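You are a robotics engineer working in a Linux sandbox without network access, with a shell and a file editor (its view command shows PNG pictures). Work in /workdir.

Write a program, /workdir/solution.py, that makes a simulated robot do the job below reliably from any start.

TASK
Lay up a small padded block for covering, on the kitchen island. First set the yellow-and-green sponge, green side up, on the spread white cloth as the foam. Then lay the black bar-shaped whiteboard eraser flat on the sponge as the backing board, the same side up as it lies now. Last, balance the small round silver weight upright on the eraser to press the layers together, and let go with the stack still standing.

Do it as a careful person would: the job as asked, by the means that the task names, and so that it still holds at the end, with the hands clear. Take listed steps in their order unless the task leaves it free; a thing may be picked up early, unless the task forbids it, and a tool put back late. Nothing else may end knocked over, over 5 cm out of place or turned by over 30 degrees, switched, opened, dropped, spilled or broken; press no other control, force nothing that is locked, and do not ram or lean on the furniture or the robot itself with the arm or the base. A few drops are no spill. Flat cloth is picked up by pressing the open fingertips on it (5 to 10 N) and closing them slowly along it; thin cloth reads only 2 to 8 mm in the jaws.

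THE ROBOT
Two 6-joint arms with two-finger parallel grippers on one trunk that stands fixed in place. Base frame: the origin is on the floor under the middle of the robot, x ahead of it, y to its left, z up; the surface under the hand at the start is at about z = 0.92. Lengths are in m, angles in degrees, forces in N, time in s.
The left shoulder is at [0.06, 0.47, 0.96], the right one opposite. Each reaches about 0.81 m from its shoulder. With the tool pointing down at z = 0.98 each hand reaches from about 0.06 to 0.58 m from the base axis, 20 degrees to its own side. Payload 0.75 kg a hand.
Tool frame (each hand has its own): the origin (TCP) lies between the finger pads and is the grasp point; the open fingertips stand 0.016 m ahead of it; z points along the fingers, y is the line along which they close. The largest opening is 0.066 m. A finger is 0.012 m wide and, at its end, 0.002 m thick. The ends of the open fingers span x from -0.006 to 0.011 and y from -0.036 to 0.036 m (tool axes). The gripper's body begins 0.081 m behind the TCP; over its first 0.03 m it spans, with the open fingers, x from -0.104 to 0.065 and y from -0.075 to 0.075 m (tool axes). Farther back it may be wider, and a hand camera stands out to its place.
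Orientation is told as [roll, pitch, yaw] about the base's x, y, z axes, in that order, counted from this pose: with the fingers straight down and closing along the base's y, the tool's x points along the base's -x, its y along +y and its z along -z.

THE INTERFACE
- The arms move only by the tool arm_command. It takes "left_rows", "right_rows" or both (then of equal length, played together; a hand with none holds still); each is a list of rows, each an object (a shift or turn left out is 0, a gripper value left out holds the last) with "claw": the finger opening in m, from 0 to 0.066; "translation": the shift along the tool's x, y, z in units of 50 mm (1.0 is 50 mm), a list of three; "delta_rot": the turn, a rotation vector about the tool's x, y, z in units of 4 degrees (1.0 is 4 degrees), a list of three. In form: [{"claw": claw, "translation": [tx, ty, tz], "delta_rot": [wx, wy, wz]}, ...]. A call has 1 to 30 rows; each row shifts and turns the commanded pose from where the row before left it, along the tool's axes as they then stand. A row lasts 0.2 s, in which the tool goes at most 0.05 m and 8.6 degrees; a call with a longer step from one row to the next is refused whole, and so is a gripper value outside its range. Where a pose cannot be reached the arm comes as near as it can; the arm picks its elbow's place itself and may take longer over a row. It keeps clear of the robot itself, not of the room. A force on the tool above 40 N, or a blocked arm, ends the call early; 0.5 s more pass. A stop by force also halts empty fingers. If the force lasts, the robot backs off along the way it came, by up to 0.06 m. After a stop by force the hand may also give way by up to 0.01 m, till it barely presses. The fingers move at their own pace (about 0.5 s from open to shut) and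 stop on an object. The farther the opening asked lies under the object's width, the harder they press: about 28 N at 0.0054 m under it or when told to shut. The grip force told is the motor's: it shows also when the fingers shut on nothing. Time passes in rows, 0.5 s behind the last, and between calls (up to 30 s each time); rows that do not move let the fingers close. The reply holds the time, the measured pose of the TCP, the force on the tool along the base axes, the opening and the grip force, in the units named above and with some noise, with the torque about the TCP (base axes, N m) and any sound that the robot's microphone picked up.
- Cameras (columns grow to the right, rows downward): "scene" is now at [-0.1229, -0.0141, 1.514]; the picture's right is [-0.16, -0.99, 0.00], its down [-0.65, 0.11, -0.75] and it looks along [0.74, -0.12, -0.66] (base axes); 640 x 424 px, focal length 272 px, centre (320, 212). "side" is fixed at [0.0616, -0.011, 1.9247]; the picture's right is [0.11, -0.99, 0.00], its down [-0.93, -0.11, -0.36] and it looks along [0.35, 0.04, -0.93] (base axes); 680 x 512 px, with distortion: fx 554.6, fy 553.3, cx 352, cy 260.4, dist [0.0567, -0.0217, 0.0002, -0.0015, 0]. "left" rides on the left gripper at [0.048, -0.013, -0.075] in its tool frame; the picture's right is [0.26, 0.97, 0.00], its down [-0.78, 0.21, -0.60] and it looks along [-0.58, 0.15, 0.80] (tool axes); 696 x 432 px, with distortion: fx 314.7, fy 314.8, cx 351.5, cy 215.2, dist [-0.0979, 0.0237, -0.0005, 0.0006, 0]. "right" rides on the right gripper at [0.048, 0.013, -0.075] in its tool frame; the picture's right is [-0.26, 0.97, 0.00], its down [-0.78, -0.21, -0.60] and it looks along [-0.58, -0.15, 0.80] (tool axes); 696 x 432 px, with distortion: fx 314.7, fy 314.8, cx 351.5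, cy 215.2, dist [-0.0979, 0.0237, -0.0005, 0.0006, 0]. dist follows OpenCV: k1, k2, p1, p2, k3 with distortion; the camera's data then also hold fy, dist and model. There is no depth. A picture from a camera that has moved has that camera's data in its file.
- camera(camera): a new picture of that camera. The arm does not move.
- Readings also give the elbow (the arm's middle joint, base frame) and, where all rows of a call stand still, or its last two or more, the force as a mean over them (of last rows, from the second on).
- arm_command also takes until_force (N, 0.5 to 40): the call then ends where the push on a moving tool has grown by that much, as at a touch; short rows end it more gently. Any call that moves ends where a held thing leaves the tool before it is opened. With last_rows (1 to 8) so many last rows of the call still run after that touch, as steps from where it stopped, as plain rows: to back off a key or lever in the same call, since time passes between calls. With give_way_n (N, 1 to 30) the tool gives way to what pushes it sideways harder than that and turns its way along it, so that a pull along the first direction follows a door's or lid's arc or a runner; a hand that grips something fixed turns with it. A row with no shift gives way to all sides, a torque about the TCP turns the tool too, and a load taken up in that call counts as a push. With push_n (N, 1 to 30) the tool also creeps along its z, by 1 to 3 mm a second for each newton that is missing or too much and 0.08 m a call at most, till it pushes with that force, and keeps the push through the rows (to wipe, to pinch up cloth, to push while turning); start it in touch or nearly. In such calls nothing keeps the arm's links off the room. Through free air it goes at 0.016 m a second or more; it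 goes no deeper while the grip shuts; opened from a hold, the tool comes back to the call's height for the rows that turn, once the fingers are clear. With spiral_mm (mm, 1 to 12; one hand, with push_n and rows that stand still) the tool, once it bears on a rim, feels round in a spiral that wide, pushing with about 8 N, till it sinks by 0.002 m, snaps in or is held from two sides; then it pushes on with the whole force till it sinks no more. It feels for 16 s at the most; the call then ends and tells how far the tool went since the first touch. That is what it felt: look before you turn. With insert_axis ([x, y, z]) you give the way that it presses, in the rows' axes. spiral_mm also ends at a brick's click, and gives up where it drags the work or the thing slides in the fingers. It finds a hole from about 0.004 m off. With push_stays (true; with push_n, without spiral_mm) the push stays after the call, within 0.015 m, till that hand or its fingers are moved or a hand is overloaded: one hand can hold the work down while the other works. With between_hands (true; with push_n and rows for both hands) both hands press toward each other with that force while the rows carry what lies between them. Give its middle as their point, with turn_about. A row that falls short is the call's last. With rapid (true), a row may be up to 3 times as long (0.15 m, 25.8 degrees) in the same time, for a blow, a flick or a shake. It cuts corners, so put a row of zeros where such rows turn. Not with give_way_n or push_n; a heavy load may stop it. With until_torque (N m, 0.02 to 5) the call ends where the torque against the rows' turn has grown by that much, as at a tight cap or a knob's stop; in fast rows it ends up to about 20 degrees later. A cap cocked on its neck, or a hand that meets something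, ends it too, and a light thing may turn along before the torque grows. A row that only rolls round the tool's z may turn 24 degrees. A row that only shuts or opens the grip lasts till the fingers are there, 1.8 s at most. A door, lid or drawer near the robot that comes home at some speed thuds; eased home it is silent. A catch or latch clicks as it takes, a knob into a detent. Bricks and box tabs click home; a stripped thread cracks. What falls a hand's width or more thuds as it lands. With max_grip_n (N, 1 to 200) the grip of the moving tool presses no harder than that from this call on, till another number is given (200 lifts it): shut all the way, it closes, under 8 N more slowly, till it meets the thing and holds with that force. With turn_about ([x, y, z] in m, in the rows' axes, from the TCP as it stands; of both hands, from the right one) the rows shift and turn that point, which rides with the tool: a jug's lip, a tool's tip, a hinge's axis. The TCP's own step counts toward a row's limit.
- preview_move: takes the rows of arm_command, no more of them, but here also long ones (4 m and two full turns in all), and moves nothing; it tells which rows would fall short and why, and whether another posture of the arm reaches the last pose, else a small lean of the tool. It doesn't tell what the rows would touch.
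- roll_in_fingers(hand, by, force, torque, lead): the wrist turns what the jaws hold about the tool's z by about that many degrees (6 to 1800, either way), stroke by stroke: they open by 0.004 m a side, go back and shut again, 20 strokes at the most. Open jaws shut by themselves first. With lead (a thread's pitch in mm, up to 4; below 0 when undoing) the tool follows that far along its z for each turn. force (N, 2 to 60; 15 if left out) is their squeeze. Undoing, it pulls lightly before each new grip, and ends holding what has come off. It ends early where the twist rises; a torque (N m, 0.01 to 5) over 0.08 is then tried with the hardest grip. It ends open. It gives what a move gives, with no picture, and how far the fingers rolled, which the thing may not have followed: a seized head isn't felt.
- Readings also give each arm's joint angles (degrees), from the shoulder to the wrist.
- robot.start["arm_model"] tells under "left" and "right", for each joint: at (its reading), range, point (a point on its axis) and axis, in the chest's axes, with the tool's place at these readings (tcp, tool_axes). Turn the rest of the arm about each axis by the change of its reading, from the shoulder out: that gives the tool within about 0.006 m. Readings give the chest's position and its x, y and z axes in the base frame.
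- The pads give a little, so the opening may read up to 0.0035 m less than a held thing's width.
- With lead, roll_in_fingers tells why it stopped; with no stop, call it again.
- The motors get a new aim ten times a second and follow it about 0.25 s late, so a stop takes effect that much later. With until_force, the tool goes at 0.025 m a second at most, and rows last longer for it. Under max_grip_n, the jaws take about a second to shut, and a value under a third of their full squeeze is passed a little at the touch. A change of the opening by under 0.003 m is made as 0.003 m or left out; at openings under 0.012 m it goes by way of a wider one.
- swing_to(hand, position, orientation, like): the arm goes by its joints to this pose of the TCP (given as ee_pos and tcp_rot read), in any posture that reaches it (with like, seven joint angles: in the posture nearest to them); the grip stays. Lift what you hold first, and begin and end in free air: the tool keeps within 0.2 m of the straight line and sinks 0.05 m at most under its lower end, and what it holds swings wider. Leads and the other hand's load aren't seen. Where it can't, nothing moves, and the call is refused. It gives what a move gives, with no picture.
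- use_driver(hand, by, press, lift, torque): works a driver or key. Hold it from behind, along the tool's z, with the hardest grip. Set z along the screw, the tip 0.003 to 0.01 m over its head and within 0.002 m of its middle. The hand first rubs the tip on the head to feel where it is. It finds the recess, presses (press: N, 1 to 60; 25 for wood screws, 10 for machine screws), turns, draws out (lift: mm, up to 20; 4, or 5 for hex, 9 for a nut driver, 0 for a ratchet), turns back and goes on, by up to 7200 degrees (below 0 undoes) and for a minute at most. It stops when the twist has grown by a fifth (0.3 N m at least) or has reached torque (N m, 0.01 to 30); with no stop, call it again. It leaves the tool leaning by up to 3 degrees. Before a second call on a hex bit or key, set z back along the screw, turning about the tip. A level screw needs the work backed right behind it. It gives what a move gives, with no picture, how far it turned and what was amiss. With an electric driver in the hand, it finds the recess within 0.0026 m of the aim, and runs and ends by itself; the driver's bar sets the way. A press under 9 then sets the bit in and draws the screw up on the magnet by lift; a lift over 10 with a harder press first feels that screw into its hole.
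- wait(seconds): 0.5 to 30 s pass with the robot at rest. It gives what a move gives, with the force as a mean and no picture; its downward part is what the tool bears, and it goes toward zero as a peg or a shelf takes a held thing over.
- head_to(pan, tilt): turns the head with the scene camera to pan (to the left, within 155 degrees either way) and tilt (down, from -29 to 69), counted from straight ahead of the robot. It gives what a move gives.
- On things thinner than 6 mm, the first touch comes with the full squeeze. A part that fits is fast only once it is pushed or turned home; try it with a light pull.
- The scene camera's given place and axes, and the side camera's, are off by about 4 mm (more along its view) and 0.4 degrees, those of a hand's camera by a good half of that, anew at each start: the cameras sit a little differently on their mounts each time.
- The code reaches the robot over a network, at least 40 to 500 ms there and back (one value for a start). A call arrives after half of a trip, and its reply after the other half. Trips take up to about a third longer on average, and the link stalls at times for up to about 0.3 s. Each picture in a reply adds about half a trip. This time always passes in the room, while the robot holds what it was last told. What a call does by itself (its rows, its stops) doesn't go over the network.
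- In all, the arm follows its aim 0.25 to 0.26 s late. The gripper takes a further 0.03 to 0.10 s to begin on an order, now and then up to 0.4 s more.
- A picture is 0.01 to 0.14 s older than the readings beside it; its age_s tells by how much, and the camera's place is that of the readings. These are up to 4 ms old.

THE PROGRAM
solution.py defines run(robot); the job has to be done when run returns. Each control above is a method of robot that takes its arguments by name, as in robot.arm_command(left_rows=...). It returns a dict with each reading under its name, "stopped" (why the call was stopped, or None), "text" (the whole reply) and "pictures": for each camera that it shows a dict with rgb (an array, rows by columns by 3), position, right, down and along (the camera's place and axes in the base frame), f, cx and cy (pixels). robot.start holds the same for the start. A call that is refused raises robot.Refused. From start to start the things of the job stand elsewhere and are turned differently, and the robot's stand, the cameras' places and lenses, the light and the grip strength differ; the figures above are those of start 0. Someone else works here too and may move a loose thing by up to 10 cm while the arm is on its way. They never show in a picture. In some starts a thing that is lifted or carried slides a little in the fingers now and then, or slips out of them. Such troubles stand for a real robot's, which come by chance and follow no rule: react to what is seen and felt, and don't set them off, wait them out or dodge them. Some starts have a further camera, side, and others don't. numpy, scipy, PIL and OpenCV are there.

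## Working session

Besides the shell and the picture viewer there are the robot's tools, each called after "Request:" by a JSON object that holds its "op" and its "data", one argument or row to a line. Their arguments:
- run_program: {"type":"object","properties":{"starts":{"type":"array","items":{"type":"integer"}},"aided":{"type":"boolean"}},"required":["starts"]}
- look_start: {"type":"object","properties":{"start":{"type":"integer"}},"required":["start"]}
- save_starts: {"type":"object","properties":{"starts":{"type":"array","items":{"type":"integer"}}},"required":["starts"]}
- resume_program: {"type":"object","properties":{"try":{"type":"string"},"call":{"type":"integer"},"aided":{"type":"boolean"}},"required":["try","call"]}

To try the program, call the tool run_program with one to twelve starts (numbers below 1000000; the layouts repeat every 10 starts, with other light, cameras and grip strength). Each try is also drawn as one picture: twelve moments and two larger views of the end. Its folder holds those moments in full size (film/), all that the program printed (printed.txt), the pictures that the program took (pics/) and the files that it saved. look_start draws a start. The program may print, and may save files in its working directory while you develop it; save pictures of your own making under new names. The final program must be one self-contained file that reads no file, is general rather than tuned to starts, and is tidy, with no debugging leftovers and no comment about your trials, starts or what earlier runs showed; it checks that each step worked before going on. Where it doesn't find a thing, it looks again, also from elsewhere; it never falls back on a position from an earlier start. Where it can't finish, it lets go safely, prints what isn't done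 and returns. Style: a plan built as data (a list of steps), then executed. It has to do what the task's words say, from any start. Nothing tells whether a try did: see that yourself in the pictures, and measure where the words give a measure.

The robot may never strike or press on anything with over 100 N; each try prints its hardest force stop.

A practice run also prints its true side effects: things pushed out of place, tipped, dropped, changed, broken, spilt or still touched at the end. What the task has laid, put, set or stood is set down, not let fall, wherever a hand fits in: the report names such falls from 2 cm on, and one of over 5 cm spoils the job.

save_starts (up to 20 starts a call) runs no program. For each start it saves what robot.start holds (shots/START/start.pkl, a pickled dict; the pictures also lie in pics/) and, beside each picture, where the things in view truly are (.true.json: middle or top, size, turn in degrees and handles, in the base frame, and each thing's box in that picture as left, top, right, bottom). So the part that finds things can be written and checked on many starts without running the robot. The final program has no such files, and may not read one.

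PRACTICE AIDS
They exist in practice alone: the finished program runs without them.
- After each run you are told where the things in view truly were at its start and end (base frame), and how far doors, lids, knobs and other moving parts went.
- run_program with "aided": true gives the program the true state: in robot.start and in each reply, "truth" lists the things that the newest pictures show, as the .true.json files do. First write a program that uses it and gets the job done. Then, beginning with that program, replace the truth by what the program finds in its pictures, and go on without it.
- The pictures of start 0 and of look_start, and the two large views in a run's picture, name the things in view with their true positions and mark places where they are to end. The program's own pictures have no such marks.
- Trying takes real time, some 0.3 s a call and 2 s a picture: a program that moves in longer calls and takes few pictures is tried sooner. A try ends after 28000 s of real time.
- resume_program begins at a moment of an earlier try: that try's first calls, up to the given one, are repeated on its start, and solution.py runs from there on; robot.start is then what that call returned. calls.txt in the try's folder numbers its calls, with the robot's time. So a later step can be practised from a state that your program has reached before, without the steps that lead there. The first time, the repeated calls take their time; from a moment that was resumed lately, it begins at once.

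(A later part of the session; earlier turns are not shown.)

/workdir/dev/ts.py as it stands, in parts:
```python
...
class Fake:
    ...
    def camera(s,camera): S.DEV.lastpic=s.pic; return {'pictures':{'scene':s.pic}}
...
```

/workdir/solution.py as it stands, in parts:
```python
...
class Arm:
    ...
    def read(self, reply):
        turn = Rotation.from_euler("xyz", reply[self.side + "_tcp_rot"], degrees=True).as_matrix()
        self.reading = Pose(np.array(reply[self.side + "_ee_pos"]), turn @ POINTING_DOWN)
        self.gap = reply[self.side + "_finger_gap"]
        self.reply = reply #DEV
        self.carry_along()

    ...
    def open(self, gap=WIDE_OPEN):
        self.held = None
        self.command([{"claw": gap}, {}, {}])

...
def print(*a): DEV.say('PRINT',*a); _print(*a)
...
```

```bash
cd /workdir; for s in 35 30; do grep -B9 -A7 'slipped' runs/031_start$s/dev.txt | grep -vE 'confirm (cloth|sponge|eraser)' | cut -c1-135; done
```

```text
   confirm weight (0.89, 1.0, 1.0) [366.7 159.9 920.1] -30 dt [-6.3 -6.1] 
#32 left reg (100, 101) err [  1.4 -12.8   0.7] [-1.6 -1.5  3.1] bend 100 gap 0.066
   confirm weight (0.9, 0.99, 1.0) [366.3 159.6 920. ] -30 dt [-6.7 -6.4] 
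   miss [-0.8  1.2  0.2] 0.1
#33 left reg (48, 48) err [  1.4 -12.4   0.6] [-1.6 -1.5  3.2] bend 100 gap 0.066
   confirm weight (0.86, 0.94, 1.0) [366.3 160.1 920.2] -30 dt [-6.7 -5.9] 
   miss [-1.3  0.2 -0.6] 0.3
gap 0.0385 25.8 offset [ 1.1 -0.5 -0.9] after [ 1.5  0.3 -0.8]
STOPPED stopped in row 7 (left hand): the held thing left the tool; the commanded pose is now the measured one
PRINT Looking again: the weight has slipped out of the fingers
#34 head 0
   search weight (0.8, 0.35) [351. 175. 920.] 0 dt [-10.  -7.] 0.86
LEG weight stack left cost 0.55 yaw/roll/tilt [  0.5   0.  -25. ] -> [  5.4   0.  -25. ] to [524.9 109.9 981.6]
#35 left reg (187, 187) err [  1.7 -12.    0.8] [-1.5 -1.2  3.3] bend 103 gap 0.0658
   confirm weight (0.92, 0.97, 1.0) [354.6 176.2 920. ] -45 dt [-6.4 -5.8] 
#36 left reg (120, 120) err [  1.5 -12.1   1.1] [-1.5 -1.2  3.3] bend 104 gap 0.0658
   confirm weight (0.97, 0.99, 1.0) [354.3 176.2 920. ] -45 dt [-6.7 -5.8] 
   miss [-0.8  1.2 -0.2] 0.3
#37 left reg (66, 68) err [  1.6 -11.7   1.1] [-1.5 -1.2  3.4] bend 105 gap 0.0658
   confirm weight (0.85, 0.91, 1.0) [354.5 176.8 920.3] -45 dt [-6.5 -5.2] 
   miss [ 0.4  0.3 -0.9] 0.1
gap 0.0387 25.8 offset [ 1.8  0.1 -0.8] after [ 2.4  0.9 -0.9]
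STOPPED stopped in row 6 (left hand): the held thing left the tool; the commanded pose is now the measured one
PRINT Looking again: the weight has slipped out of the fingers
#38 head 0
   search weight (0.78, 0.45) [345. 181. 920.] 0 dt [-11.  -7.] 0.86
LEG weight stack left cost 0.52 yaw/roll/tilt [  0.5   0.  -25. ] -> [  5.4   0.  -25. ] to [524.9 109.9 981.6]
#39 left reg (178, 179) err [  1.8 -12.2   0.9] [-1.5 -1.2  3.3] bend 105 gap 0.066
   confirm weight (0.93, 0.95, 1.0) [349.8 181.4 920.1] -45 dt [-6.2 -6.6] 
#40 left reg (122, 122) err [  1.7 -12.2   1.2] [-1.5 -1.2  3.3] bend 106 gap 0.066
   confirm weight (0.99, 0.99, 1.0) [349.7 181.5 920.1] -45 dt [-6.3 -6.5] 
   miss [ 0.5 -1.9  2.1] 0.2
#41 left reg (71, 71) err [  1.8 -11.9   1. ] [-1.4 -1.2  3.4] bend 106 gap 0.066
   confirm weight (0.89, 0.91, 1.0) [349.7 181.8 920.2] -45 dt [-6.3 -6.2] 
   miss [ 1.2 -0.3 -0.8] 0.3
gap 0.0387 25.8 offset [ 2.3 -0.6 -1. ] after [ 2.9 -1.  -0.8]
STOPPED stopped in row 7 (left hand): the held thing left the tool; the commanded pose is now the measured one
PRINT Looking again: the weight has slipped out of the fingers
#42 head 0
   search weight (0.76, 0.45) [339. 187. 920.] 0 dt [-10.  -7.] 0.86
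LEG weight stack left cost 0.88 yaw/roll/tilt [ 38.1   0.  -25. ] -> [  5.4   0.  -25. ] to [524.9 109.9 981.6]
#43 left reg (148, 148) err [  1.1 -13.4   0.4] [-1.5 -1.8  2.9] bend 103 gap 0.066
   confirm weight (0.9, 0.8, 1.0) [392.   31.3 920. ] 61 dt [-5.   2.3] 
#33 right reg (77, 77) err [-0.   6.2  0.3] [-0.2 -1.4  4.8] bend 53 gap 0.0659
   confirm weight (0.9, 0.89, 1.0) [391.8  31.  920.2] 61 dt [-5.2  2. ] 
   miss [ 3.5 -1.1 -0.3] 0.4
#34 right reg (35, 35) err [-0.2  5.6  0.5] [-0.1 -1.4  4.7] bend 52 gap 0.0659
   confirm weight (0.94, 0.85, 1.0) [391.9  31.3 920.2] 61 dt [-5.1  2.3] 
   miss [-1.9  0.6  1.8] 0.4
gap 0.0386 27.4 offset [-1.3 -0.  -1.5] after [-1.1 -0.6 -1.4]
STOPPED stopped in row 8 (right hand): the held thing left the tool; the commanded pose is now the measured one
PRINT Looking again: the weight has slipped out of the fingers
#35 head 0
   search weight (0.65, 0.45) [393.  28. 920.] 0 dt [-9.  2.] 0.77
LEG weight stack right cost 0.49 yaw/roll/tilt [-13.1   0.  -25. ] -> [-20.   0. -25.] to [ 525.4 -133.9  981.5]
#36 right reg (129, 130) err [-0.2  7.5 -1.4] [-0.1 -0.6  5.1] bend 55 gap 0.0659
--
   miss [-0.1 -2.6  0.3] 0.4
#38 right reg (71, 74) err [-0.7  6.1 -1. ] [-0.1 -0.6  4.8] bend 51 gap 0.0659
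   confirm weight (0.9, 0.66, 1.0) [397.5  28.  919.7] 45 dt [-4.5  2. ] 
   miss [ 0.8 -0.3  3.2] 0.6
#39 right reg (67, 72) err [-0.7  6.  -0.8] [-0.1 -0.6  4.8] bend 51 gap 0.0659
   confirm weight (0.82, 0.58, 1.0) [398.   28.4 919.3] 45 dt [-4.   2.4] 
   miss [-0.1  1.  -0.2] 0.2
gap 0.0386 27.1 offset [-0.1  0.5 -0.8] after [ 1.  -1.4 -0.8]
STOPPED stopped in row 8 (right hand): the held thing left the tool; the commanded pose is now the measured one
PRINT Looking again: the weight has slipped out of the fingers
#40 head 0
   search weight (0.63, 0.5) [381.  22. 920.] 0 dt [-12.   4.] 0.77
LEG weight stack right cost 0.47 yaw/roll/tilt [-13.9   0.  -25. ] -> [-20.   0. -25.] to [ 525.4 -133.9  981.5]
#41 right reg (142, 142) err [-0.5  7.4 -1.5] [-0.1 -0.5  5. ] bend 58 gap 0.0659
```

```bash
cd /workdir; python - <<'E'
L=open('runs/031_start35/calls.txt').read().splitlines()
cams=[i for i,l in enumerate(L) if 'camera' in l]
i=cams[36]; print('\n'.join(L[i-2:i+7]))
E
cat > dev/exp_lift.py <<'E'
import numpy as np
from scipy.spatial.transform import Rotation
VAR=%s
def run(robot):
    def show(tag,r):
        c=robot.camera(camera='left'); t={x['name']:x for x in c['truth']}.get('napkin weight',{})
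        print(tag,r['left_finger_gap'],r['left_gripper_force'],r['left_ee_pos'],t.get('centre'),t.get('tilt'),r['stopped'] and 'STOP')
        return r
    r=robot.start; R=Rotation.from_euler('xyz',r['left_tcp_rot'],degrees=True).as_matrix()@np.diag([-1,1,-1.])
    fwd=R[:,2]*[1,1,0]; fwd/=np.linalg.norm(fwd)
    def go(v,n=3): return robot.arm_command(left_rows=[{'translation':(R.T@v/0.05/n).tolist()}]*n+[{}])
    f,d,N=VAR
    if f or d: show('moved',go(fwd*f+[0,0,-d]))
    if N: show(N,robot.arm_command(left_rows=[{'claw':0.0},{},{}],max_grip_n=N))
    show('up',go(np.array([0,0,0.012])))
    for i in range(7):
        if show('up',go(np.array([0,0,0.005])-0.002*fwd,2))['stopped']: break
E
sed 's/VAR=%s/VAR=(0,0,0)/' dev/exp_lift.py > solution.py
```

```text
83 171.1 s camera
84 174.1 s arm_command
85 174.6 s camera
86 176.1 s arm_command
87 178.3 s arm_command
88 181.1 s arm_command
89 182.7 s arm_command
90 185.6 s arm_command
91 190.0 s arm_command
```

```bash
cd /workdir && ls dev && cat dev/build.sh && wc -l dev/p*.py && cat dev/exp_lift.py && ls runs | tail -20
```

```text
all.py
base.py
build.sh
cmp.py
collect.py
core.py
devtail.py
drop_hook.py
ed.py
exp1.py
exp2.py
exp3.py
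exp4head.py
exp5.py
exp6.py
exp7.py
exp_grip.py
exp_lift.py
exphead.py
mont.py
old
p0_head.py
p1_vision.py
p2_things.py
p3_arm.py
p4_plan.py
p5_scene.py
p6_job.py
sg.py
sh.py
show.py
sum.sh
t1.py
t10.py
t11.py
t2.py
t3.py
t4.py
t5.py
t6.py
t7.py
t8.py
t9.py
tc.py
tc2.py
tcov.py
tel.py
tp.py
ts.py
tw.py
tw2.py
tw3.py
tw4.py
tw5.py
vis.py
wdata.pkl
wg.py
z1.py
z2.py
z3.py
#!/bin/bash
# dev build keeps #DEV lines; "final" strips them
cd /workdir
cat dev/p[0-9]_*.py > dev/all.py
if [ "$1" = final ]; then grep -v '#DEV' dev/all.py > solution.py; elif [ "$1" = dev ]; then cat dev/all.py dev/devtail.py > solution.py; fi
   94 dev/p0_head.py
  251 dev/p1_vision.py
  266 dev/p2_things.py
  212 dev/p3_arm.py
   99 dev/p4_plan.py
  163 dev/p5_scene.py
  251 dev/p6_job.py
 1336 total
import numpy as np
from scipy.spatial.transform import Rotation
VAR=%s
def run(robot):
    def show(tag,r):
        c=robot.camera(camera='left'); t={x['name']:x for x in c['truth']}.get('napkin weight',{})
        print(tag,r['left_finger_gap'],r['left_gripper_force'],r['left_ee_pos'],t.get('centre'),t.get('tilt'),r['stopped'] and 'STOP')
        return r
    r=robot.start; R=Rotation.from_euler('xyz',r['left_tcp_rot'],degrees=True).as_matrix()@np.diag([-1,1,-1.])
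    fwd=R[:,2]*[1,1,0]; fwd/=np.linalg.norm(fwd)
    def go(v,n=3): return robot.arm_command(left_rows=[{'translation':(R.T@v/0.05/n).tolist()}]*n+[{}])
    f,d,N=VAR
    if f or d: show('moved',go(fwd*f+[0,0,-d]))
    if N: show(N,robot.arm_command(left_rows=[{'claw':0.0},{},{}],max_grip_n=N))
    show('up',go(np.array([0,0,0.012])))
    for i in range(7):
        if show('up',go(np.array([0,0,0.005])-0.002*fwd,2))['stopped']: break
022_start8
022_start9
023_start5
024_start5
025_start5
026_start5
027_start5
028_start31
028_start33
028_start35
028_start36
028_start38
028_start39
029_start38
030_start38
031_start30
031_start33
031_start35
031_start37
031_start44
```

```bash
cd /workdir && cat dev/p0_head.py dev/p1_vision.py dev/p2_things.py
```

```text
"""Lay up a padded block: sponge on the cloth, eraser on the sponge, weight on the eraser.

The head camera maps the counter and finds the things.  Each hand picture is matched against the
grain of that map, which gives the hand's true pose; the joint readings only bridge short moves.
"""
import copy
import itertools
from dataclasses import dataclass

import cv2
import numpy as np
from scipy import ndimage
from scipy.optimize import least_squares
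from scipy.spatial import ConvexHull
from scipy.spatial.transform import Rotation

TOP = 0.92  # height of the counter
UP = np.array([0.0, 0.0, 1.0])


class Trouble(Exception):
    """A move or a look did not go as planned."""


# ------------------------------------------------------------------ geometry

def turn_of(vector):
    """The rotation matrix of a rotation vector, or of each in an array."""
    return Rotation.from_rotvec(np.reshape(vector, (-1, 3))).as_matrix().reshape(*np.shape(vector), 3)


def rot_x(angle):
    return turn_of(np.multiply.outer(angle, [1.0, 0.0, 0.0]))


def rot_y(angle):
    return turn_of(np.multiply.outer(angle, [0.0, 1.0, 0.0]))


def rot_z(angle):
    return turn_of(np.multiply.outer(angle, UP))


def vector_of(turn):
    return Rotation.from_matrix(turn).as_rotvec()


def bearing(vector):
    return np.arctan2(vector[..., 1], vector[..., 0])


def distance(a, b):
    """Distance over the counter, heights left aside."""
    return np.linalg.norm((a - b)[..., :2], axis=-1)


@dataclass(frozen=True)
class Pose:
    """A position and a rotation matrix, or matching arrays of them."""
    pos: np.ndarray
    rot: np.ndarray

    def __matmul__(self, other):
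        return Pose(self.pos + (self.rot @ other.pos[..., None])[..., 0], self.rot @ other.rot)

    def __getitem__(self, index):
        return Pose(self.pos[index], self.rot[index])

    def inverse(self):
        return Pose(-self.rot.T @ self.pos, self.rot.T)

    def apply(self, points):
        return points @ self.rot.swapaxes(-1, -2) + (self.pos if self.pos.ndim == 1 else self.pos[..., None, :])

    def shifted(self, shift):
        return Pose(self.pos + shift, self.rot)

    def nudged(self, change):
        """Shifted along its own axes by the first three numbers, turned about them by the last three."""
        return self @ Pose(change[:3], turn_of(change[3:]))

    @property
    def yaw(self):
        return bearing(self.rot[..., 0])


def standing(x, y, z, yaw=0.0):
    x, y, z, yaw = np.broadcast_arrays(x, y, z, yaw)
    return Pose(np.stack([x, y, z], -1).astype(float), rot_z(yaw))


def lattice(xs, ys, zs):
    return np.array(list(itertools.product(xs, ys, zs)), float)


# ------------------------------------------------------------------ pictures

def blur(image, sigma):
    return cv2.GaussianBlur(image.astype(np.float32), (0, 0), sigma)


def ramp(value, zero, one):
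    return np.clip((value - zero) / (one - zero), 0, 1)


def pick_pixels(image, pixels, method=cv2.INTER_LINEAR):
    """The image's values at these pixels, however they are arranged."""
    flat = pixels.reshape(-1, 2).astype(np.float32)
    sheet = np.resize(flat, (len(flat) // 512 + 1, 512, 2))
    values = cv2.remap(image, sheet, None, method, borderMode=cv2.BORDER_REPLICATE)
    return values.ravel()[:len(flat)].reshape(pixels.shape[:-1])


class View:
    """A picture with its camera.  After balance(), colours count from the counter's own."""

    def __init__(self, picture):
        axes = np.array([picture["right"], picture["down"], picture["along"]]).T
        self.camera = Pose(np.array(picture["position"], float), turn_of(vector_of(axes)))
        self.focal = np.array([picture["f"], picture.get("fy", picture["f"])])
        self.centre = np.array([picture["cx"], picture["cy"]]) - 0.5
        self.dist = picture.get("dist", np.zeros(5))
        red, green, blue = np.moveaxis(np.log(picture["rgb"].astype(np.float32) + 10), 2, 0)
        self.light = (red + green + blue) / 3
        self.green = blur(green - (red + blue) / 2, 0.7)
        self.warm = blur(red - blue, 0.7)
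        self.rgb = picture['rgb'] #DEV
        self.clear = np.zeros_like(self.light)
        self.clear[2:-2, 2:-2] = 1

    def project(self, points, camera=None):
        local = (camera or self.camera).inverse().apply(points)
        depth = np.maximum(local[..., 2], 1e-4)
        x, y = np.clip(local[..., 0] / depth, -9, 9), np.clip(local[..., 1] / depth, -9, 9)
        k1, k2, p1, p2, k3 = self.dist
        r2 = np.minimum(x * x + y * y, 3.0)
        gain = 1 + r2 * (k1 + r2 * (k2 + r2 * k3))
        bent = [x * gain + 2 * p1 * x * y + p2 * (r2 + 2 * x * x),
                y * gain + 2 * p2 * x * y + p1 * (r2 + 2 * y * y)]
        return np.stack(bent, -1) * self.focal + self.centre

    def shows(self, pixels):
        return pick_pixels(self.clear, pixels) > 0.99

    def without(self, bodies, margin=0.002):
        """The same view, less what these convex bodies cover."""
        view = copy.copy(self)
        view.clear = self.clear.copy()
        for points in bodies:
            points = points[self.camera.inverse().apply(points)[:, 2] > 0.004]
            if len(points) > 2:
                hull = cv2.convexHull(self.project(points).round().astype(np.int32))
                cv2.fillConvexPoly(view.clear, hull, 0)
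                cv2.polylines(view.clear, [hull], True, 0, 1 + int(2 * margin * self.pixels_per_metre(points.mean(0))))
        return view

    def hiding(self, mask):
        """The same view, less the larger patches of this mask."""
        view = copy.copy(self)
        patches = cv2.morphologyEx(mask.astype(np.uint8), cv2.MORPH_OPEN, np.ones((5, 5), np.uint8))
        view.clear = self.clear * (cv2.dilate(patches, np.ones((3, 3), np.uint8)) == 0)
        return view

    def colour_at(self, points):
        """The typical light, green and warm of these places, or None if too few of them show."""
        pixels = self.project(points[::1 + len(points) // 20000])
        pixels = pixels[self.shows(pixels)]
        if len(pixels) < 300:
            return None
        return [np.median(pick_pixels(channel, pixels)) for channel in (self.light, self.green, self.warm)]

    def balance(self, stone_colour):
        for channel, level in zip((self.light, self.green, self.warm), stone_colour):
            channel -= level

    def pixels_per_metre(self, point):
        return self.focal[0] / max(self.camera.inverse().apply(point)[2], 0.03)

    def find_edges(self, image, pixels, normals, span, width=3):
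        """Along each normal, the offset at which the image falls the most, and by how much."""
        steps = np.arange(-span - width, span + width + 1)
        rays = pixels[:, None] + steps[:, None] * normals[:, None]
        aside = (normals[:, ::-1] * [1, -1])[:, None] * width / 2
        profiles = sum(pick_pixels(image, rays + k * aside) for k in (-1, 0, 1)) / 3
        slope = np.linspace(0.4, 1, width)
        kernel = np.concatenate([slope, [0], -slope[::-1]]) / slope.sum()
        blocked = ndimage.maximum_filter1d(~self.shows(rays), len(kernel), axis=1)
        fall = np.where(blocked, 0, ndimage.correlate1d(profiles, kernel, axis=1))[:, width:-width]
        at = (fall * (1 - 0.3 * np.linspace(-1, 1, 2 * span + 1) ** 2))[:, 1:-1].argmax(1) + 1
        before, peak, after = (fall[np.arange(len(at)), at + k] for k in (-1, 0, 1))
        return at - span + vertex(before, peak, after), peak


def vertex(before, peak, after):
    """Where between three samples the parabola through them has its top."""
    return np.clip(0.5 * (before - after) / np.minimum(before + after - 2 * peak, -1e-9), -1, 1)


def fit_edges(view, image, outline, pose, spread, spans, least_fall, tolerance=0.0012):
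    """Move a body until its outline lies on the image's edges.

    outline(pose) gives points of the body and their directions along its silhouette; spread is how
    far each of the pose's six freedoms may be off.  Returns the pose and the share of the visible
    outline that found an edge.
    """
    change, support = np.zeros(6), 0.0
    for span in spans:
        now = pose.nudged(change * spread)
        points, along = outline(now)
        pixels = view.project(now.apply(points))
        ahead = view.project(now.apply(points + 1e-4 * along)) - pixels
        normals = ahead[:, ::-1] * [1, -1] / (np.linalg.norm(ahead, axis=1, keepdims=True) + 1e-12)
        scale = view.pixels_per_metre(now.pos)
        offsets, fall = view.find_edges(image, pixels, normals, max(2, int(span * scale)), 2 + (scale > 1200))
        good = fall > least_fall
        if good.sum() < 6:
            return pose, 0.0
        edges, slack = pixels + offsets[:, None] * normals, max(1.0, 0.15 * span * scale)

        def misses(x):
            return ((view.project(pose.nudged(x * spread).apply(points[good])) - edges[good]) * normals[good]).sum(1)

        change = least_squares(lambda x: np.append(np.arcsinh(np.arcsinh(misses(x) / slack)), x), change, max_nfev=15).x
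        on_edge = np.abs(misses(change)) < max(1.5, tolerance * scale)
        support = on_edge.sum() / max(view.shows(pixels).sum(), good.sum(), 0.25 * len(points))
    return pose.nudged(change * spread), support


# ------------------------------------------------------------------ the counter

BOARD_HEIGHT = 0.045  # the cutting board with what lies on it
CELL = 0.0015
CELLS = np.stack(np.meshgrid(np.arange(0.15, 1.0, CELL), np.arange(-0.65, 0.6, CELL), TOP,
                             indexing="ij"), -1)[:, :, 0]
PLACES = CELLS[::2, ::2]  # the coarser grid on which things are sought


def disc(radius):
    return cv2.getStructuringElement(cv2.MORPH_ELLIPSE, (2 * round(radius / CELL) + 1,) * 2)


def largest_patch(mask):
    labels, count = ndimage.label(mask)
    return labels == 1 + np.bincount(labels.ravel())[1:].argmax() if count else mask > 0


def stone_grain(view, cells):
    """The stone's speckle as seen from above, and the cells where the view shows bare stone."""
    pixels = view.project(cells)
    density = np.minimum(*(np.linalg.norm(np.gradient(pixels, axis=k), axis=-1) for k in (0, 1)))
    smooth = ramp(density, 1.5, 3.0)
    light = ((1 - smooth) * pick_pixels(view.light, pixels, cv2.INTER_CUBIC)
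             + smooth * pick_pixels(blur(view.light, 1.3), pixels))
    green, warm = (blur(pick_pixels(channel, pixels), 2) for channel in (view.green, view.warm))
    bare = view.shows(pixels) & (density > 0.15) & (green > -0.024) & (green < 0.06) & (np.abs(warm) < 0.2)
    speckle = blur(light, 0.7) - blur(light, 2.2)
    speckle /= np.sqrt(blur(speckle ** 2, 3)) + 0.012
    return (speckle * cv2.erode(bare.astype(np.uint8), disc(0.003))).astype(np.float32), bare


class Counter:
    """A map of the counter from the head camera: its speckle, its outline and what stands on it."""

    def __init__(self, view):
        ahead = CELLS[(CELLS[..., 0] > 0.3) & (np.abs(CELLS[..., 1]) < 0.2)]
        self.colour = view.colour_at(ahead[pick_pixels(view.warm, view.project(ahead)) < 0.55])
        view.balance(self.colour)
        self.grain, self.bare = stone_grain(view, CELLS)
        patch = largest_patch(cv2.morphologyEx(self.bare.astype(np.uint8), cv2.MORPH_OPEN, disc(0.012)))
        top = cv2.fillConvexPoly(np.zeros(patch.shape, np.uint8),
                                 cv2.convexHull(cv2.findNonZero(patch.astype(np.uint8))), 1)
        self.top = top > 0
        self.bare &= self.top
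        self.inland = ndimage.distance_transform_edt(np.pad(self.top, 1))[1:-1, 1:-1] * CELL
        wood = (pick_pixels(view.warm, view.project(CELLS)) > 0.4).astype(np.uint8)
        wood = cv2.morphologyEx(wood, cv2.MORPH_OPEN, disc(0.045))
        self.off_board = ndimage.distance_transform_edt(wood == 0) * CELL if wood.any() else self.inland + 1

    def add(self, view):
        """Fill in the stone that was covered so far."""
        grain, bare = stone_grain(view, CELLS)
        self.grain = np.where(self.grain == 0, grain, self.grain)
        self.bare |= bare & self.top

    @staticmethod
    def lookup(layer, points):
        index = np.round((points[..., :2] - CELLS[0, 0, :2]) / CELL).astype(int)
        return layer[np.clip(index[..., 0], 0, layer.shape[0] - 1), np.clip(index[..., 1], 0, layer.shape[1] - 1)]

    def colour_in(self, view):
        return view.colour_at(CELLS[self.bare & (distance(CELLS, view.camera.pos) < 0.4)])

    def match(self, view, reach, half=12):
        """Pairs of places: where patches of speckle seem to lie, and where the map has them."""
        near = np.argwhere(distance(CELLS[::8, ::8], view.camera.pos) < 0.33) * 8
        (top, left), (bottom, right) = near.min(0), near.max(0)
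        cells = CELLS[top:bottom, left:right]
        grain, bare = stone_grain(view, cells)
        cover = cv2.blur(bare.astype(np.float32), (2 * half + 1,) * 2, borderType=cv2.BORDER_CONSTANT)
        spots = np.argwhere(cover[half:-half:9, half:-half:9] > 0.7) * 9 + half
        spots = spots[np.argsort(distance(cells[tuple(spots.T)], view.camera.pos))[:220]]
        padded = np.pad(self.grain, reach + half)[top:, left:]
        pairs = []
        for i, j in spots:
            size = 2 * (reach + half) + 1
            score = cv2.matchTemplate(padded[i:i + size, j:j + size],
                                      grain[i - half:i + half + 1, j - half:j + half + 1], cv2.TM_CCORR)
            a, b = np.unravel_index(score.argmax(), score.shape)
            if min(a, b) > 0 and max(a, b) < 2 * reach:
                shift = [a - reach + vertex(*score[a - 1:a + 2, b]), b - reach + vertex(*score[a, b - 1:b + 2]), 0]
                pairs.append([cells[i, j], cells[i, j] + CELL * np.array(shift)])
        return np.array(pairs).reshape(-1, 2, 3)

    def register(self, view):
        """Correct the view's camera pose by the speckle; False, and no change, if it does not match."""
        guess, spread = view.camera, np.array([0.015] * 3 + [0.07] * 3)
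        change = np.zeros(6)
        for reach, tolerance in ((30, 0.003), (8, 0.002), (4, 0.0015)):
            pairs = self.match(view, reach)
            agree = np.zeros(len(pairs), bool)
            if len(pairs) >= 10:
                flags = cv2.findHomography(pairs[:, 0, :2], pairs[:, 1, :2], cv2.RANSAC, tolerance, maxIters=3000)[1]
                agree = agree if flags is None else flags.ravel() > 0
            if agree.sum() < 10:
                view.camera = guess
                return False
            rays, places = view.camera.inverse().apply(pairs[agree, 0]), pairs[agree, 1]

            def misses(x):
                camera = guess.nudged(x * spread)
                down = rays @ camera.rot.T
                hits = camera.pos + down * (TOP - camera.pos[2]) / down[:, 2:]
                return np.concatenate([(hits - places)[:, :2].ravel() / 0.0005, x])

            result = least_squares(misses, change, loss="soft_l1")
            change = result.x
            view.camera = guess.nudged(change * spread)
        close = np.linalg.norm(result.fun[:-6].reshape(-1, 2), axis=1) < 2.0
        view.quality=(int(close.sum()),len(pairs)) #DEV
        if close.sum() < max(20, 0.4 * len(pairs)) or np.abs(change).max() > 2.5:
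            view.camera = guess
            return False
        return True


# ------------------------------------------------------------------ the things

# How far a thing may be off the pose that a fit starts from: along its x, y, z, and about them.
ON_THE_FLAT = (0.01, 0.01, 0.0003, 0, 0, 0.3)
ASKEW = (0.01, 0.01, 0.002, 0.05, 0.05, 0.3)
IN_THE_JAWS = (0.004, 0.0005, 0.003, 0.01, 0.1, 0.01)


def slab(length, width, low, high, corner):
    """Points of an upright slab with rounded corners."""
    angles = np.radians([quarter + part for quarter in (0, 90, 180, 270) for part in (1, 30, 60, 89)])
    ring = np.stack([np.cos(angles), np.sin(angles)], 1)
    ring = np.sign(ring) * [length / 2 - corner, width / 2 - corner] + corner * ring
    return np.array([[x, y, z] for z in (low, high) for x, y in ring])


class Thing:
    """A thing of the job.  Its pose is that of the middle of its underside, x along its length."""
    name, size, corner = "", np.zeros(3), 0.004
    flat, plain = False, False  # too thin to be in the way; of one colour that nothing else has
    ways = np.radians([0, 180])  # turns that leave it as it was
    turns = np.radians(np.arange(0, 180, 10))  # turns that tell its poses apart
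    mark_height, mark_size = 0.0, np.zeros(2)  # the patch that likeness() marks
    tolerance, least_support, least_fill, least_seen = 0.0012, 0.55, 0.6, 0.04  # for a fit to count
    least_score = 0.2  # for a guess to count
    least_slope = -1.0  # sine of the angle from above under which its outline misleads
    tip_height, inset = 0.0, 0.0  # in a grip: the fingertips over its underside, and past its axis
    sink = 0.0  # how far the hand is pushed down from there before it shuts
    shows_in_jaws = False  # whether the hand's camera can tell how it sits in the grip
    squeeze, gaps = 0.0, (0.0, 0.0)  # the grip's force, and the openings that tell of a good hold
    holds = standing([0], 0, 0)  # where it can be gripped; the jaws close along their y
    rolls = (0,)  # how far the jaws may lean sideways in a grip that only brings it nearer
    slack = 0.0025  # how far off its target it may be set down
    sag = 0.0  # how far its free end may come to hang down when it is carried
    margin = 0.0  # how far inside the rim of the layer under it its middle has to be

    def __init__(self):
        self.pose = None
        self.ruled_out = []  # places where it seemed to be from afar, but could not be taken
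        self.setbacks = 0
        self.footprint = lattice(np.linspace(-0.5, 0.5, 5), np.linspace(-0.5, 0.5, 4), [0]) * self.size

    @property
    def top(self):
        return self.pose.pos[2] + self.size[2]

    def rule_out(self):
        """Forget its pose; unless its colour is unmistakable, distrust that place from now on."""
        self.ruled_out += [] if self.plain else [self.pose.pos]
        self.pose = None

    def hull(self, pose=None):
        return (pose or self.pose).apply(slab(*self.size[:2], 0, self.size[2], self.corner))

    def beyond(self, points):
        """How far these points lie outside its footprint."""
        local = np.abs(self.pose.inverse().apply(points)[..., :2]) - self.size[:2] / 2 + self.corner
        return np.linalg.norm(np.maximum(local, 0), axis=-1) + np.minimum(local.max(-1), 0) - self.corner

    def bears(self, points):
        """Whether something with its middle at each of these points would rest on it."""
        return self.beyond(points) < 0

    def cut_from(self, view):
        """The view less this thing."""
        return view.without([self.hull()])

    def likeness(self, view, floor=TOP):
        """For each pixel, 0 to 1: how much it looks like the thing resting at that height."""
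        raise NotImplementedError

    def body(self, eye):
        """Points round the part that likeness() marks, as seen from the eye (in the thing's frame)."""
        raise NotImplementedError

    def outline(self, view, pose, count=72):
        points = self.body(pose.inverse().apply(view.camera.pos))
        local = (view.camera.inverse() @ pose).apply(points)
        loop = points[ConvexHull(local[:, :2] / np.maximum(local[:, 2:], 0.005)).vertices]
        sides = np.roll(loop, -1, 0) - loop
        lengths = np.linalg.norm(sides, axis=1)
        marks = (np.arange(count) + 0.5) / count * lengths.sum()
        side = np.searchsorted(lengths.cumsum(), marks)
        along = sides[side] / lengths[side, None]
        return loop[side] + along * (marks - lengths.cumsum()[side] + lengths[side])[:, None], along

    def fill(self, view, likeness, pose):
        """How well the inside of the outline looks like the thing, and the share of it in view."""
        rim = self.outline(view, pose)[0]
        inside = np.concatenate([rim.mean(0) + part * (rim - rim.mean(0)) for part in (0.3, 0.5, 0.7, 0.85)])
        pixels = view.project(pose.apply(inside))
        seen = view.shows(pixels)
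        return (pick_pixels(likeness, pixels)[seen].mean() if seen.any() else 0.0), seen.mean()

    def fit(self, view, pose, spread=ON_THE_FLAT, reach=0.012):
        """The thing's exact pose near this one, or None if the view does not bear it out."""
        eye = view.camera.pos - pose.pos - self.mark_height * UP
        if eye[2] < self.least_slope * np.linalg.norm(eye):
            return None
        spread = np.array(spread) * [1, 1, 1, 1, 1, len(self.turns) > 1]
        likeness = self.likeness(view, pose.pos[2])
        pose, support = fit_edges(view, likeness, lambda at: self.outline(view, at), pose, spread,
                                  (reach, reach / 2, 0.003, 0.002), 0.25, self.tolerance)
        fill, seen = self.fill(view, likeness, pose)
        self.last=(round(float(support),2),round(float(fill),2),round(float(seen),2)); self.lastpose=pose #DEV
        return pose if support > self.least_support and fill > self.least_fill and seen > self.least_seen else None

    def fit_resting(self, view, pose):
        """Fit it as lying flat, or else as lying a little askew on a fold or on the soft sponge."""
        return self.fit(view, pose) or (self.fit(view, pose, ASKEW) if self.plain else None)

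    def lingers(self, view):
        """Whether it may still be where it was, for all that this view shows."""
        fill, seen = self.fill(view, self.likeness(view, self.pose.pos[2]), self.pose)
        DEV.say('   lingers', round(float(fill), 2), seen) #DEV
        return fill > 0.55 * self.least_fill or seen < 0.04

    def doubt(self, view, cells, floor):
        """What speaks against a blob of likeness at each cell."""
        return 0.0

    def guesses(self, view, counter, floor, allowed):
        """Likely poses at that height and at the allowed places, each with its score."""
        cells = PLACES + (floor - TOP + self.mark_height) * UP
        pixels = view.project(cells)
        rays = cells - view.camera.pos
        behind = view.camera.pos + rays * (TOP - view.camera.pos[2]) / np.minimum(rays[..., 2:], -1e-3)
        likeness = pick_pixels(self.likeness(view, floor), pixels)
        likeness *= view.shows(pixels) & counter.lookup(counter.top, behind)
        half = int(np.linalg.norm(self.mark_size) / (4 * CELL)) + 6
        x, y = np.mgrid[-half:half + 1, -half:half + 1] * 2 * CELL
        scores = []
        for turn in self.turns:
            along, across = np.cos(turn) * x + np.sin(turn) * y, np.cos(turn) * y - np.sin(turn) * x
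            beyond = np.maximum(np.abs(along) - self.mark_size[0] / 2, np.abs(across) - self.mark_size[1] / 2)
            inside, around = (beyond < 0) & (beyond > -0.035), (beyond > 0.007) & (beyond < 0.017)
            scores.append(cv2.filter2D(likeness, -1, np.float32(inside / inside.sum() - around / around.sum())))
        best = np.max(scores, 0) - self.doubt(view, cells, floor)
        best *= (counter.lookup(counter.inland, cells) > 0.008) & (cells[..., 0] < 0.8)
        peaks = np.argwhere((best == ndimage.maximum_filter(best, 15)) & (best > self.least_score) & allowed)
        self.scores=sorted([round(float(best[i,j]),2) for i,j in peaks])[::-1][:4] #DEV
        return [(best[i, j], standing(*cells[i, j, :2], floor, self.turns[np.argmax([s[i, j] for s in scores])]))
                for i, j in peaks]


class Cloth(Thing):
    """Known by its white."""
    name, size = "cloth", np.array([0.202, 0.202, 0.005])
    flat = True
    ways = np.radians([0, 90, 180, 270])
    turns = np.radians(np.arange(0, 90, 10))
    mark_height, mark_size = size[2], size[:2]
    tolerance, least_support, least_fill = 0.006, 0.33, 0.45
    cover = None  # the cells of the counter that it covers; pushed against a thing, it gives way

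    def map_cover(self, view):
        pixels, beyond = view.project(CELLS + self.size[2] * UP), self.beyond(CELLS)
        white = np.where(view.shows(pixels), pick_pixels(self.likeness(view), pixels) > 0.4, beyond < 0)
        white = largest_patch(white & (beyond < 0.03)) | (beyond < -0.055)
        self.cover = cv2.morphologyEx(white.astype(np.uint8), cv2.MORPH_CLOSE, disc(0.06)) > 0

    def bears(self, points):
        return Counter.lookup(self.cover, points)

    def cut_from(self, view):
        return view

    def likeness(self, view, floor=TOP):
        return ramp(blur(view.light, 1.0), 0.15, 0.6) * ramp(view.warm, 0.4, 0.2) * ramp(view.green, 0.06, 0.02)

    def body(self, eye):
        return slab(*self.size[:2], 0.001, self.size[2], self.corner)


class Sponge(Thing):
    """Known by its green pad.  It is as wide as the open jaws, so it is gripped across a corner."""
    name, size, corner = "sponge", np.array([0.095, 0.065, 0.031]), 0.008
    plain = True
    mark_height, mark_size = 0.028, size[:2]
    tolerance, least_slope = 0.0016, 0.25
    tip_height, inset = 0.007, 0.0
    squeeze, gaps = 5, (0.018, 0.050)
    holds = standing(-0.032, np.array([-0.017, 0.017]), 0, np.radians([45, -45]))
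    slack, sag, margin = 0.006, 0.03, 0.07

    def cut_from(self, view):
        return view.hiding(view.green > 0.12)

    def likeness(self, view, floor=TOP):
        return ramp(view.green, 0.04, 0.2) * ramp(view.warm, 0.45, 0.15)

    def body(self, eye):
        return slab(*self.size[:2], self.size[2] - 0.006, self.size[2] - 0.0004, self.corner)


class Eraser(Thing):
    """Known by its black."""
    name, size = "eraser", np.array([0.100, 0.030, 0.026])
    plain = True
    mark_height, mark_size = 0.016, np.array([0.104, 0.036])
    least_support = 0.68
    tip_height, inset = 0.006, 0.010
    squeeze, gaps = 25, (0.025, 0.0315)
    rolls = (-18, -9, 0, 9, 18)
    shows_in_jaws = True
    margin = 0.016

    def likeness(self, view, floor=TOP):
        if floor > TOP + 0.02:  # the sponge's green bleeds into its edges
            return ramp(view.green, 0.16, 0.04) * ramp(blur(view.light, 0.7), -0.2, -0.5)
        return ramp(view.green, 0.0, -0.04) * ramp(blur(view.light, 0.7), 0.0, -0.4)

    def body(self, eye):
        return np.vstack([slab(*self.size[:2], 0, self.size[2] - 0.0035, self.corner),
                          slab(*self.size[:2] - 0.005, 0, self.size[2], 0.002)])


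class Weight(Thing):
    """Known by the cap of its dome, which mirrors the grey room while its wall mirrors the stone."""
    name, size, corner = "weight", np.array([0.040, 0.040, 0.027]), 0.0199
    dome_foot, dome_radii = 0.0163, np.array([0.0169, 0.0169, 0.0087])
    ways, turns = np.radians(np.arange(0, 360, 15)), np.zeros(1)
    mark_height, mark_size = 0.022, np.array([0.026, 0.026])
    least_score, least_support, least_fill, least_seen, least_slope = 0.4, 0.57, 0.5, 0.3, 0.36
    tip_height, inset, sink = 0.001, 0.009, 0.003  # it tapers, so only the rim at its foot gives a hold
    squeeze, gaps = 28, (0.0365, 0.0398)

    def likeness(self, view, floor=TOP):
        light = blur(view.light, 0.7)
        glint = np.ones((1 + 2 * int(view.focal[0] * 0.002 / max(view.camera.pos[2] - floor, 0.08)),) * 2, np.uint8)
        cap = ramp(cv2.morphologyEx(light, cv2.MORPH_OPEN, glint), 0.36, 0.22)
        if floor > TOP + 0.02:  # the eraser is grey as well, but darker
            cap *= ramp(light, -0.55, -0.3)
        return cap * (ramp(view.green, -0.005, -0.042) if floor < TOP + 0.003 else ramp(view.green, 0.0, -0.025))

    def body(self, eye):
        around, up = (a.ravel() for a in np.meshgrid(np.radians(np.arange(0, 360, 6)), np.radians(np.arange(0, 90, 2))))
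        ball = np.stack([np.cos(around) * np.cos(up), np.sin(around) * np.cos(up), np.sin(up)], 1)
        points, normals = ball * self.dome_radii + self.dome_foot * UP, ball / self.dome_radii
        normals /= np.linalg.norm(normals, axis=1, keepdims=True)
        rays = (points - eye) / np.linalg.norm(points - eye, axis=1, keepdims=True)
        facing = (rays * normals).sum(1)
        cap = (facing < 0) & (rays[:, 2] - 2 * facing * normals[:, 2] > -0.035)
        return points[cap] if cap.sum() > 20 else points

    def fit(self, view, pose, *args):
        """From afar the cap is too small for its edges to tell more than its blob."""
        if view.pixels_per_metre(pose.pos) > 700:
            return super().fit(view, pose, *args)
        fill, seen = self.fill(view, self.likeness(view, pose.pos[2]), pose)
        bright = (pick_pixels(view.light, view.project(pose.apply(0.6 * self.footprint))) > -0.35).mean()
        hides_eraser = pose.pos[2] < TOP + 0.05 or bright > 0.12
        self.last=(round(float(fill),2),round(float(bright),2)); self.lastpose=pose #DEV
        return pose if fill > 0.52 and seen > 0.5 and hides_eraser else None

    def doubt(self, view, cells, floor):
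        """A lamp's glare is grey as well, but its surroundings are bright where the weight's are shaded."""
        if floor > TOP + 0.003:
            return 0.0
        light = pick_pixels(view.light, view.project(cells))
        x, y = np.mgrid[-10:11, -10:11] * 2 * CELL
        ring = ((np.hypot(x, y) > 0.018) & (np.hypot(x, y) < 0.028)).astype(np.float32)
        glare = cv2.filter2D(light, -1, ring / ring.sum()) - cv2.blur(light, (35, 35))
        return 1.5 * np.maximum(glare, -0.1) + ramp(blur(light, 3), -0.3, -0.6)
```

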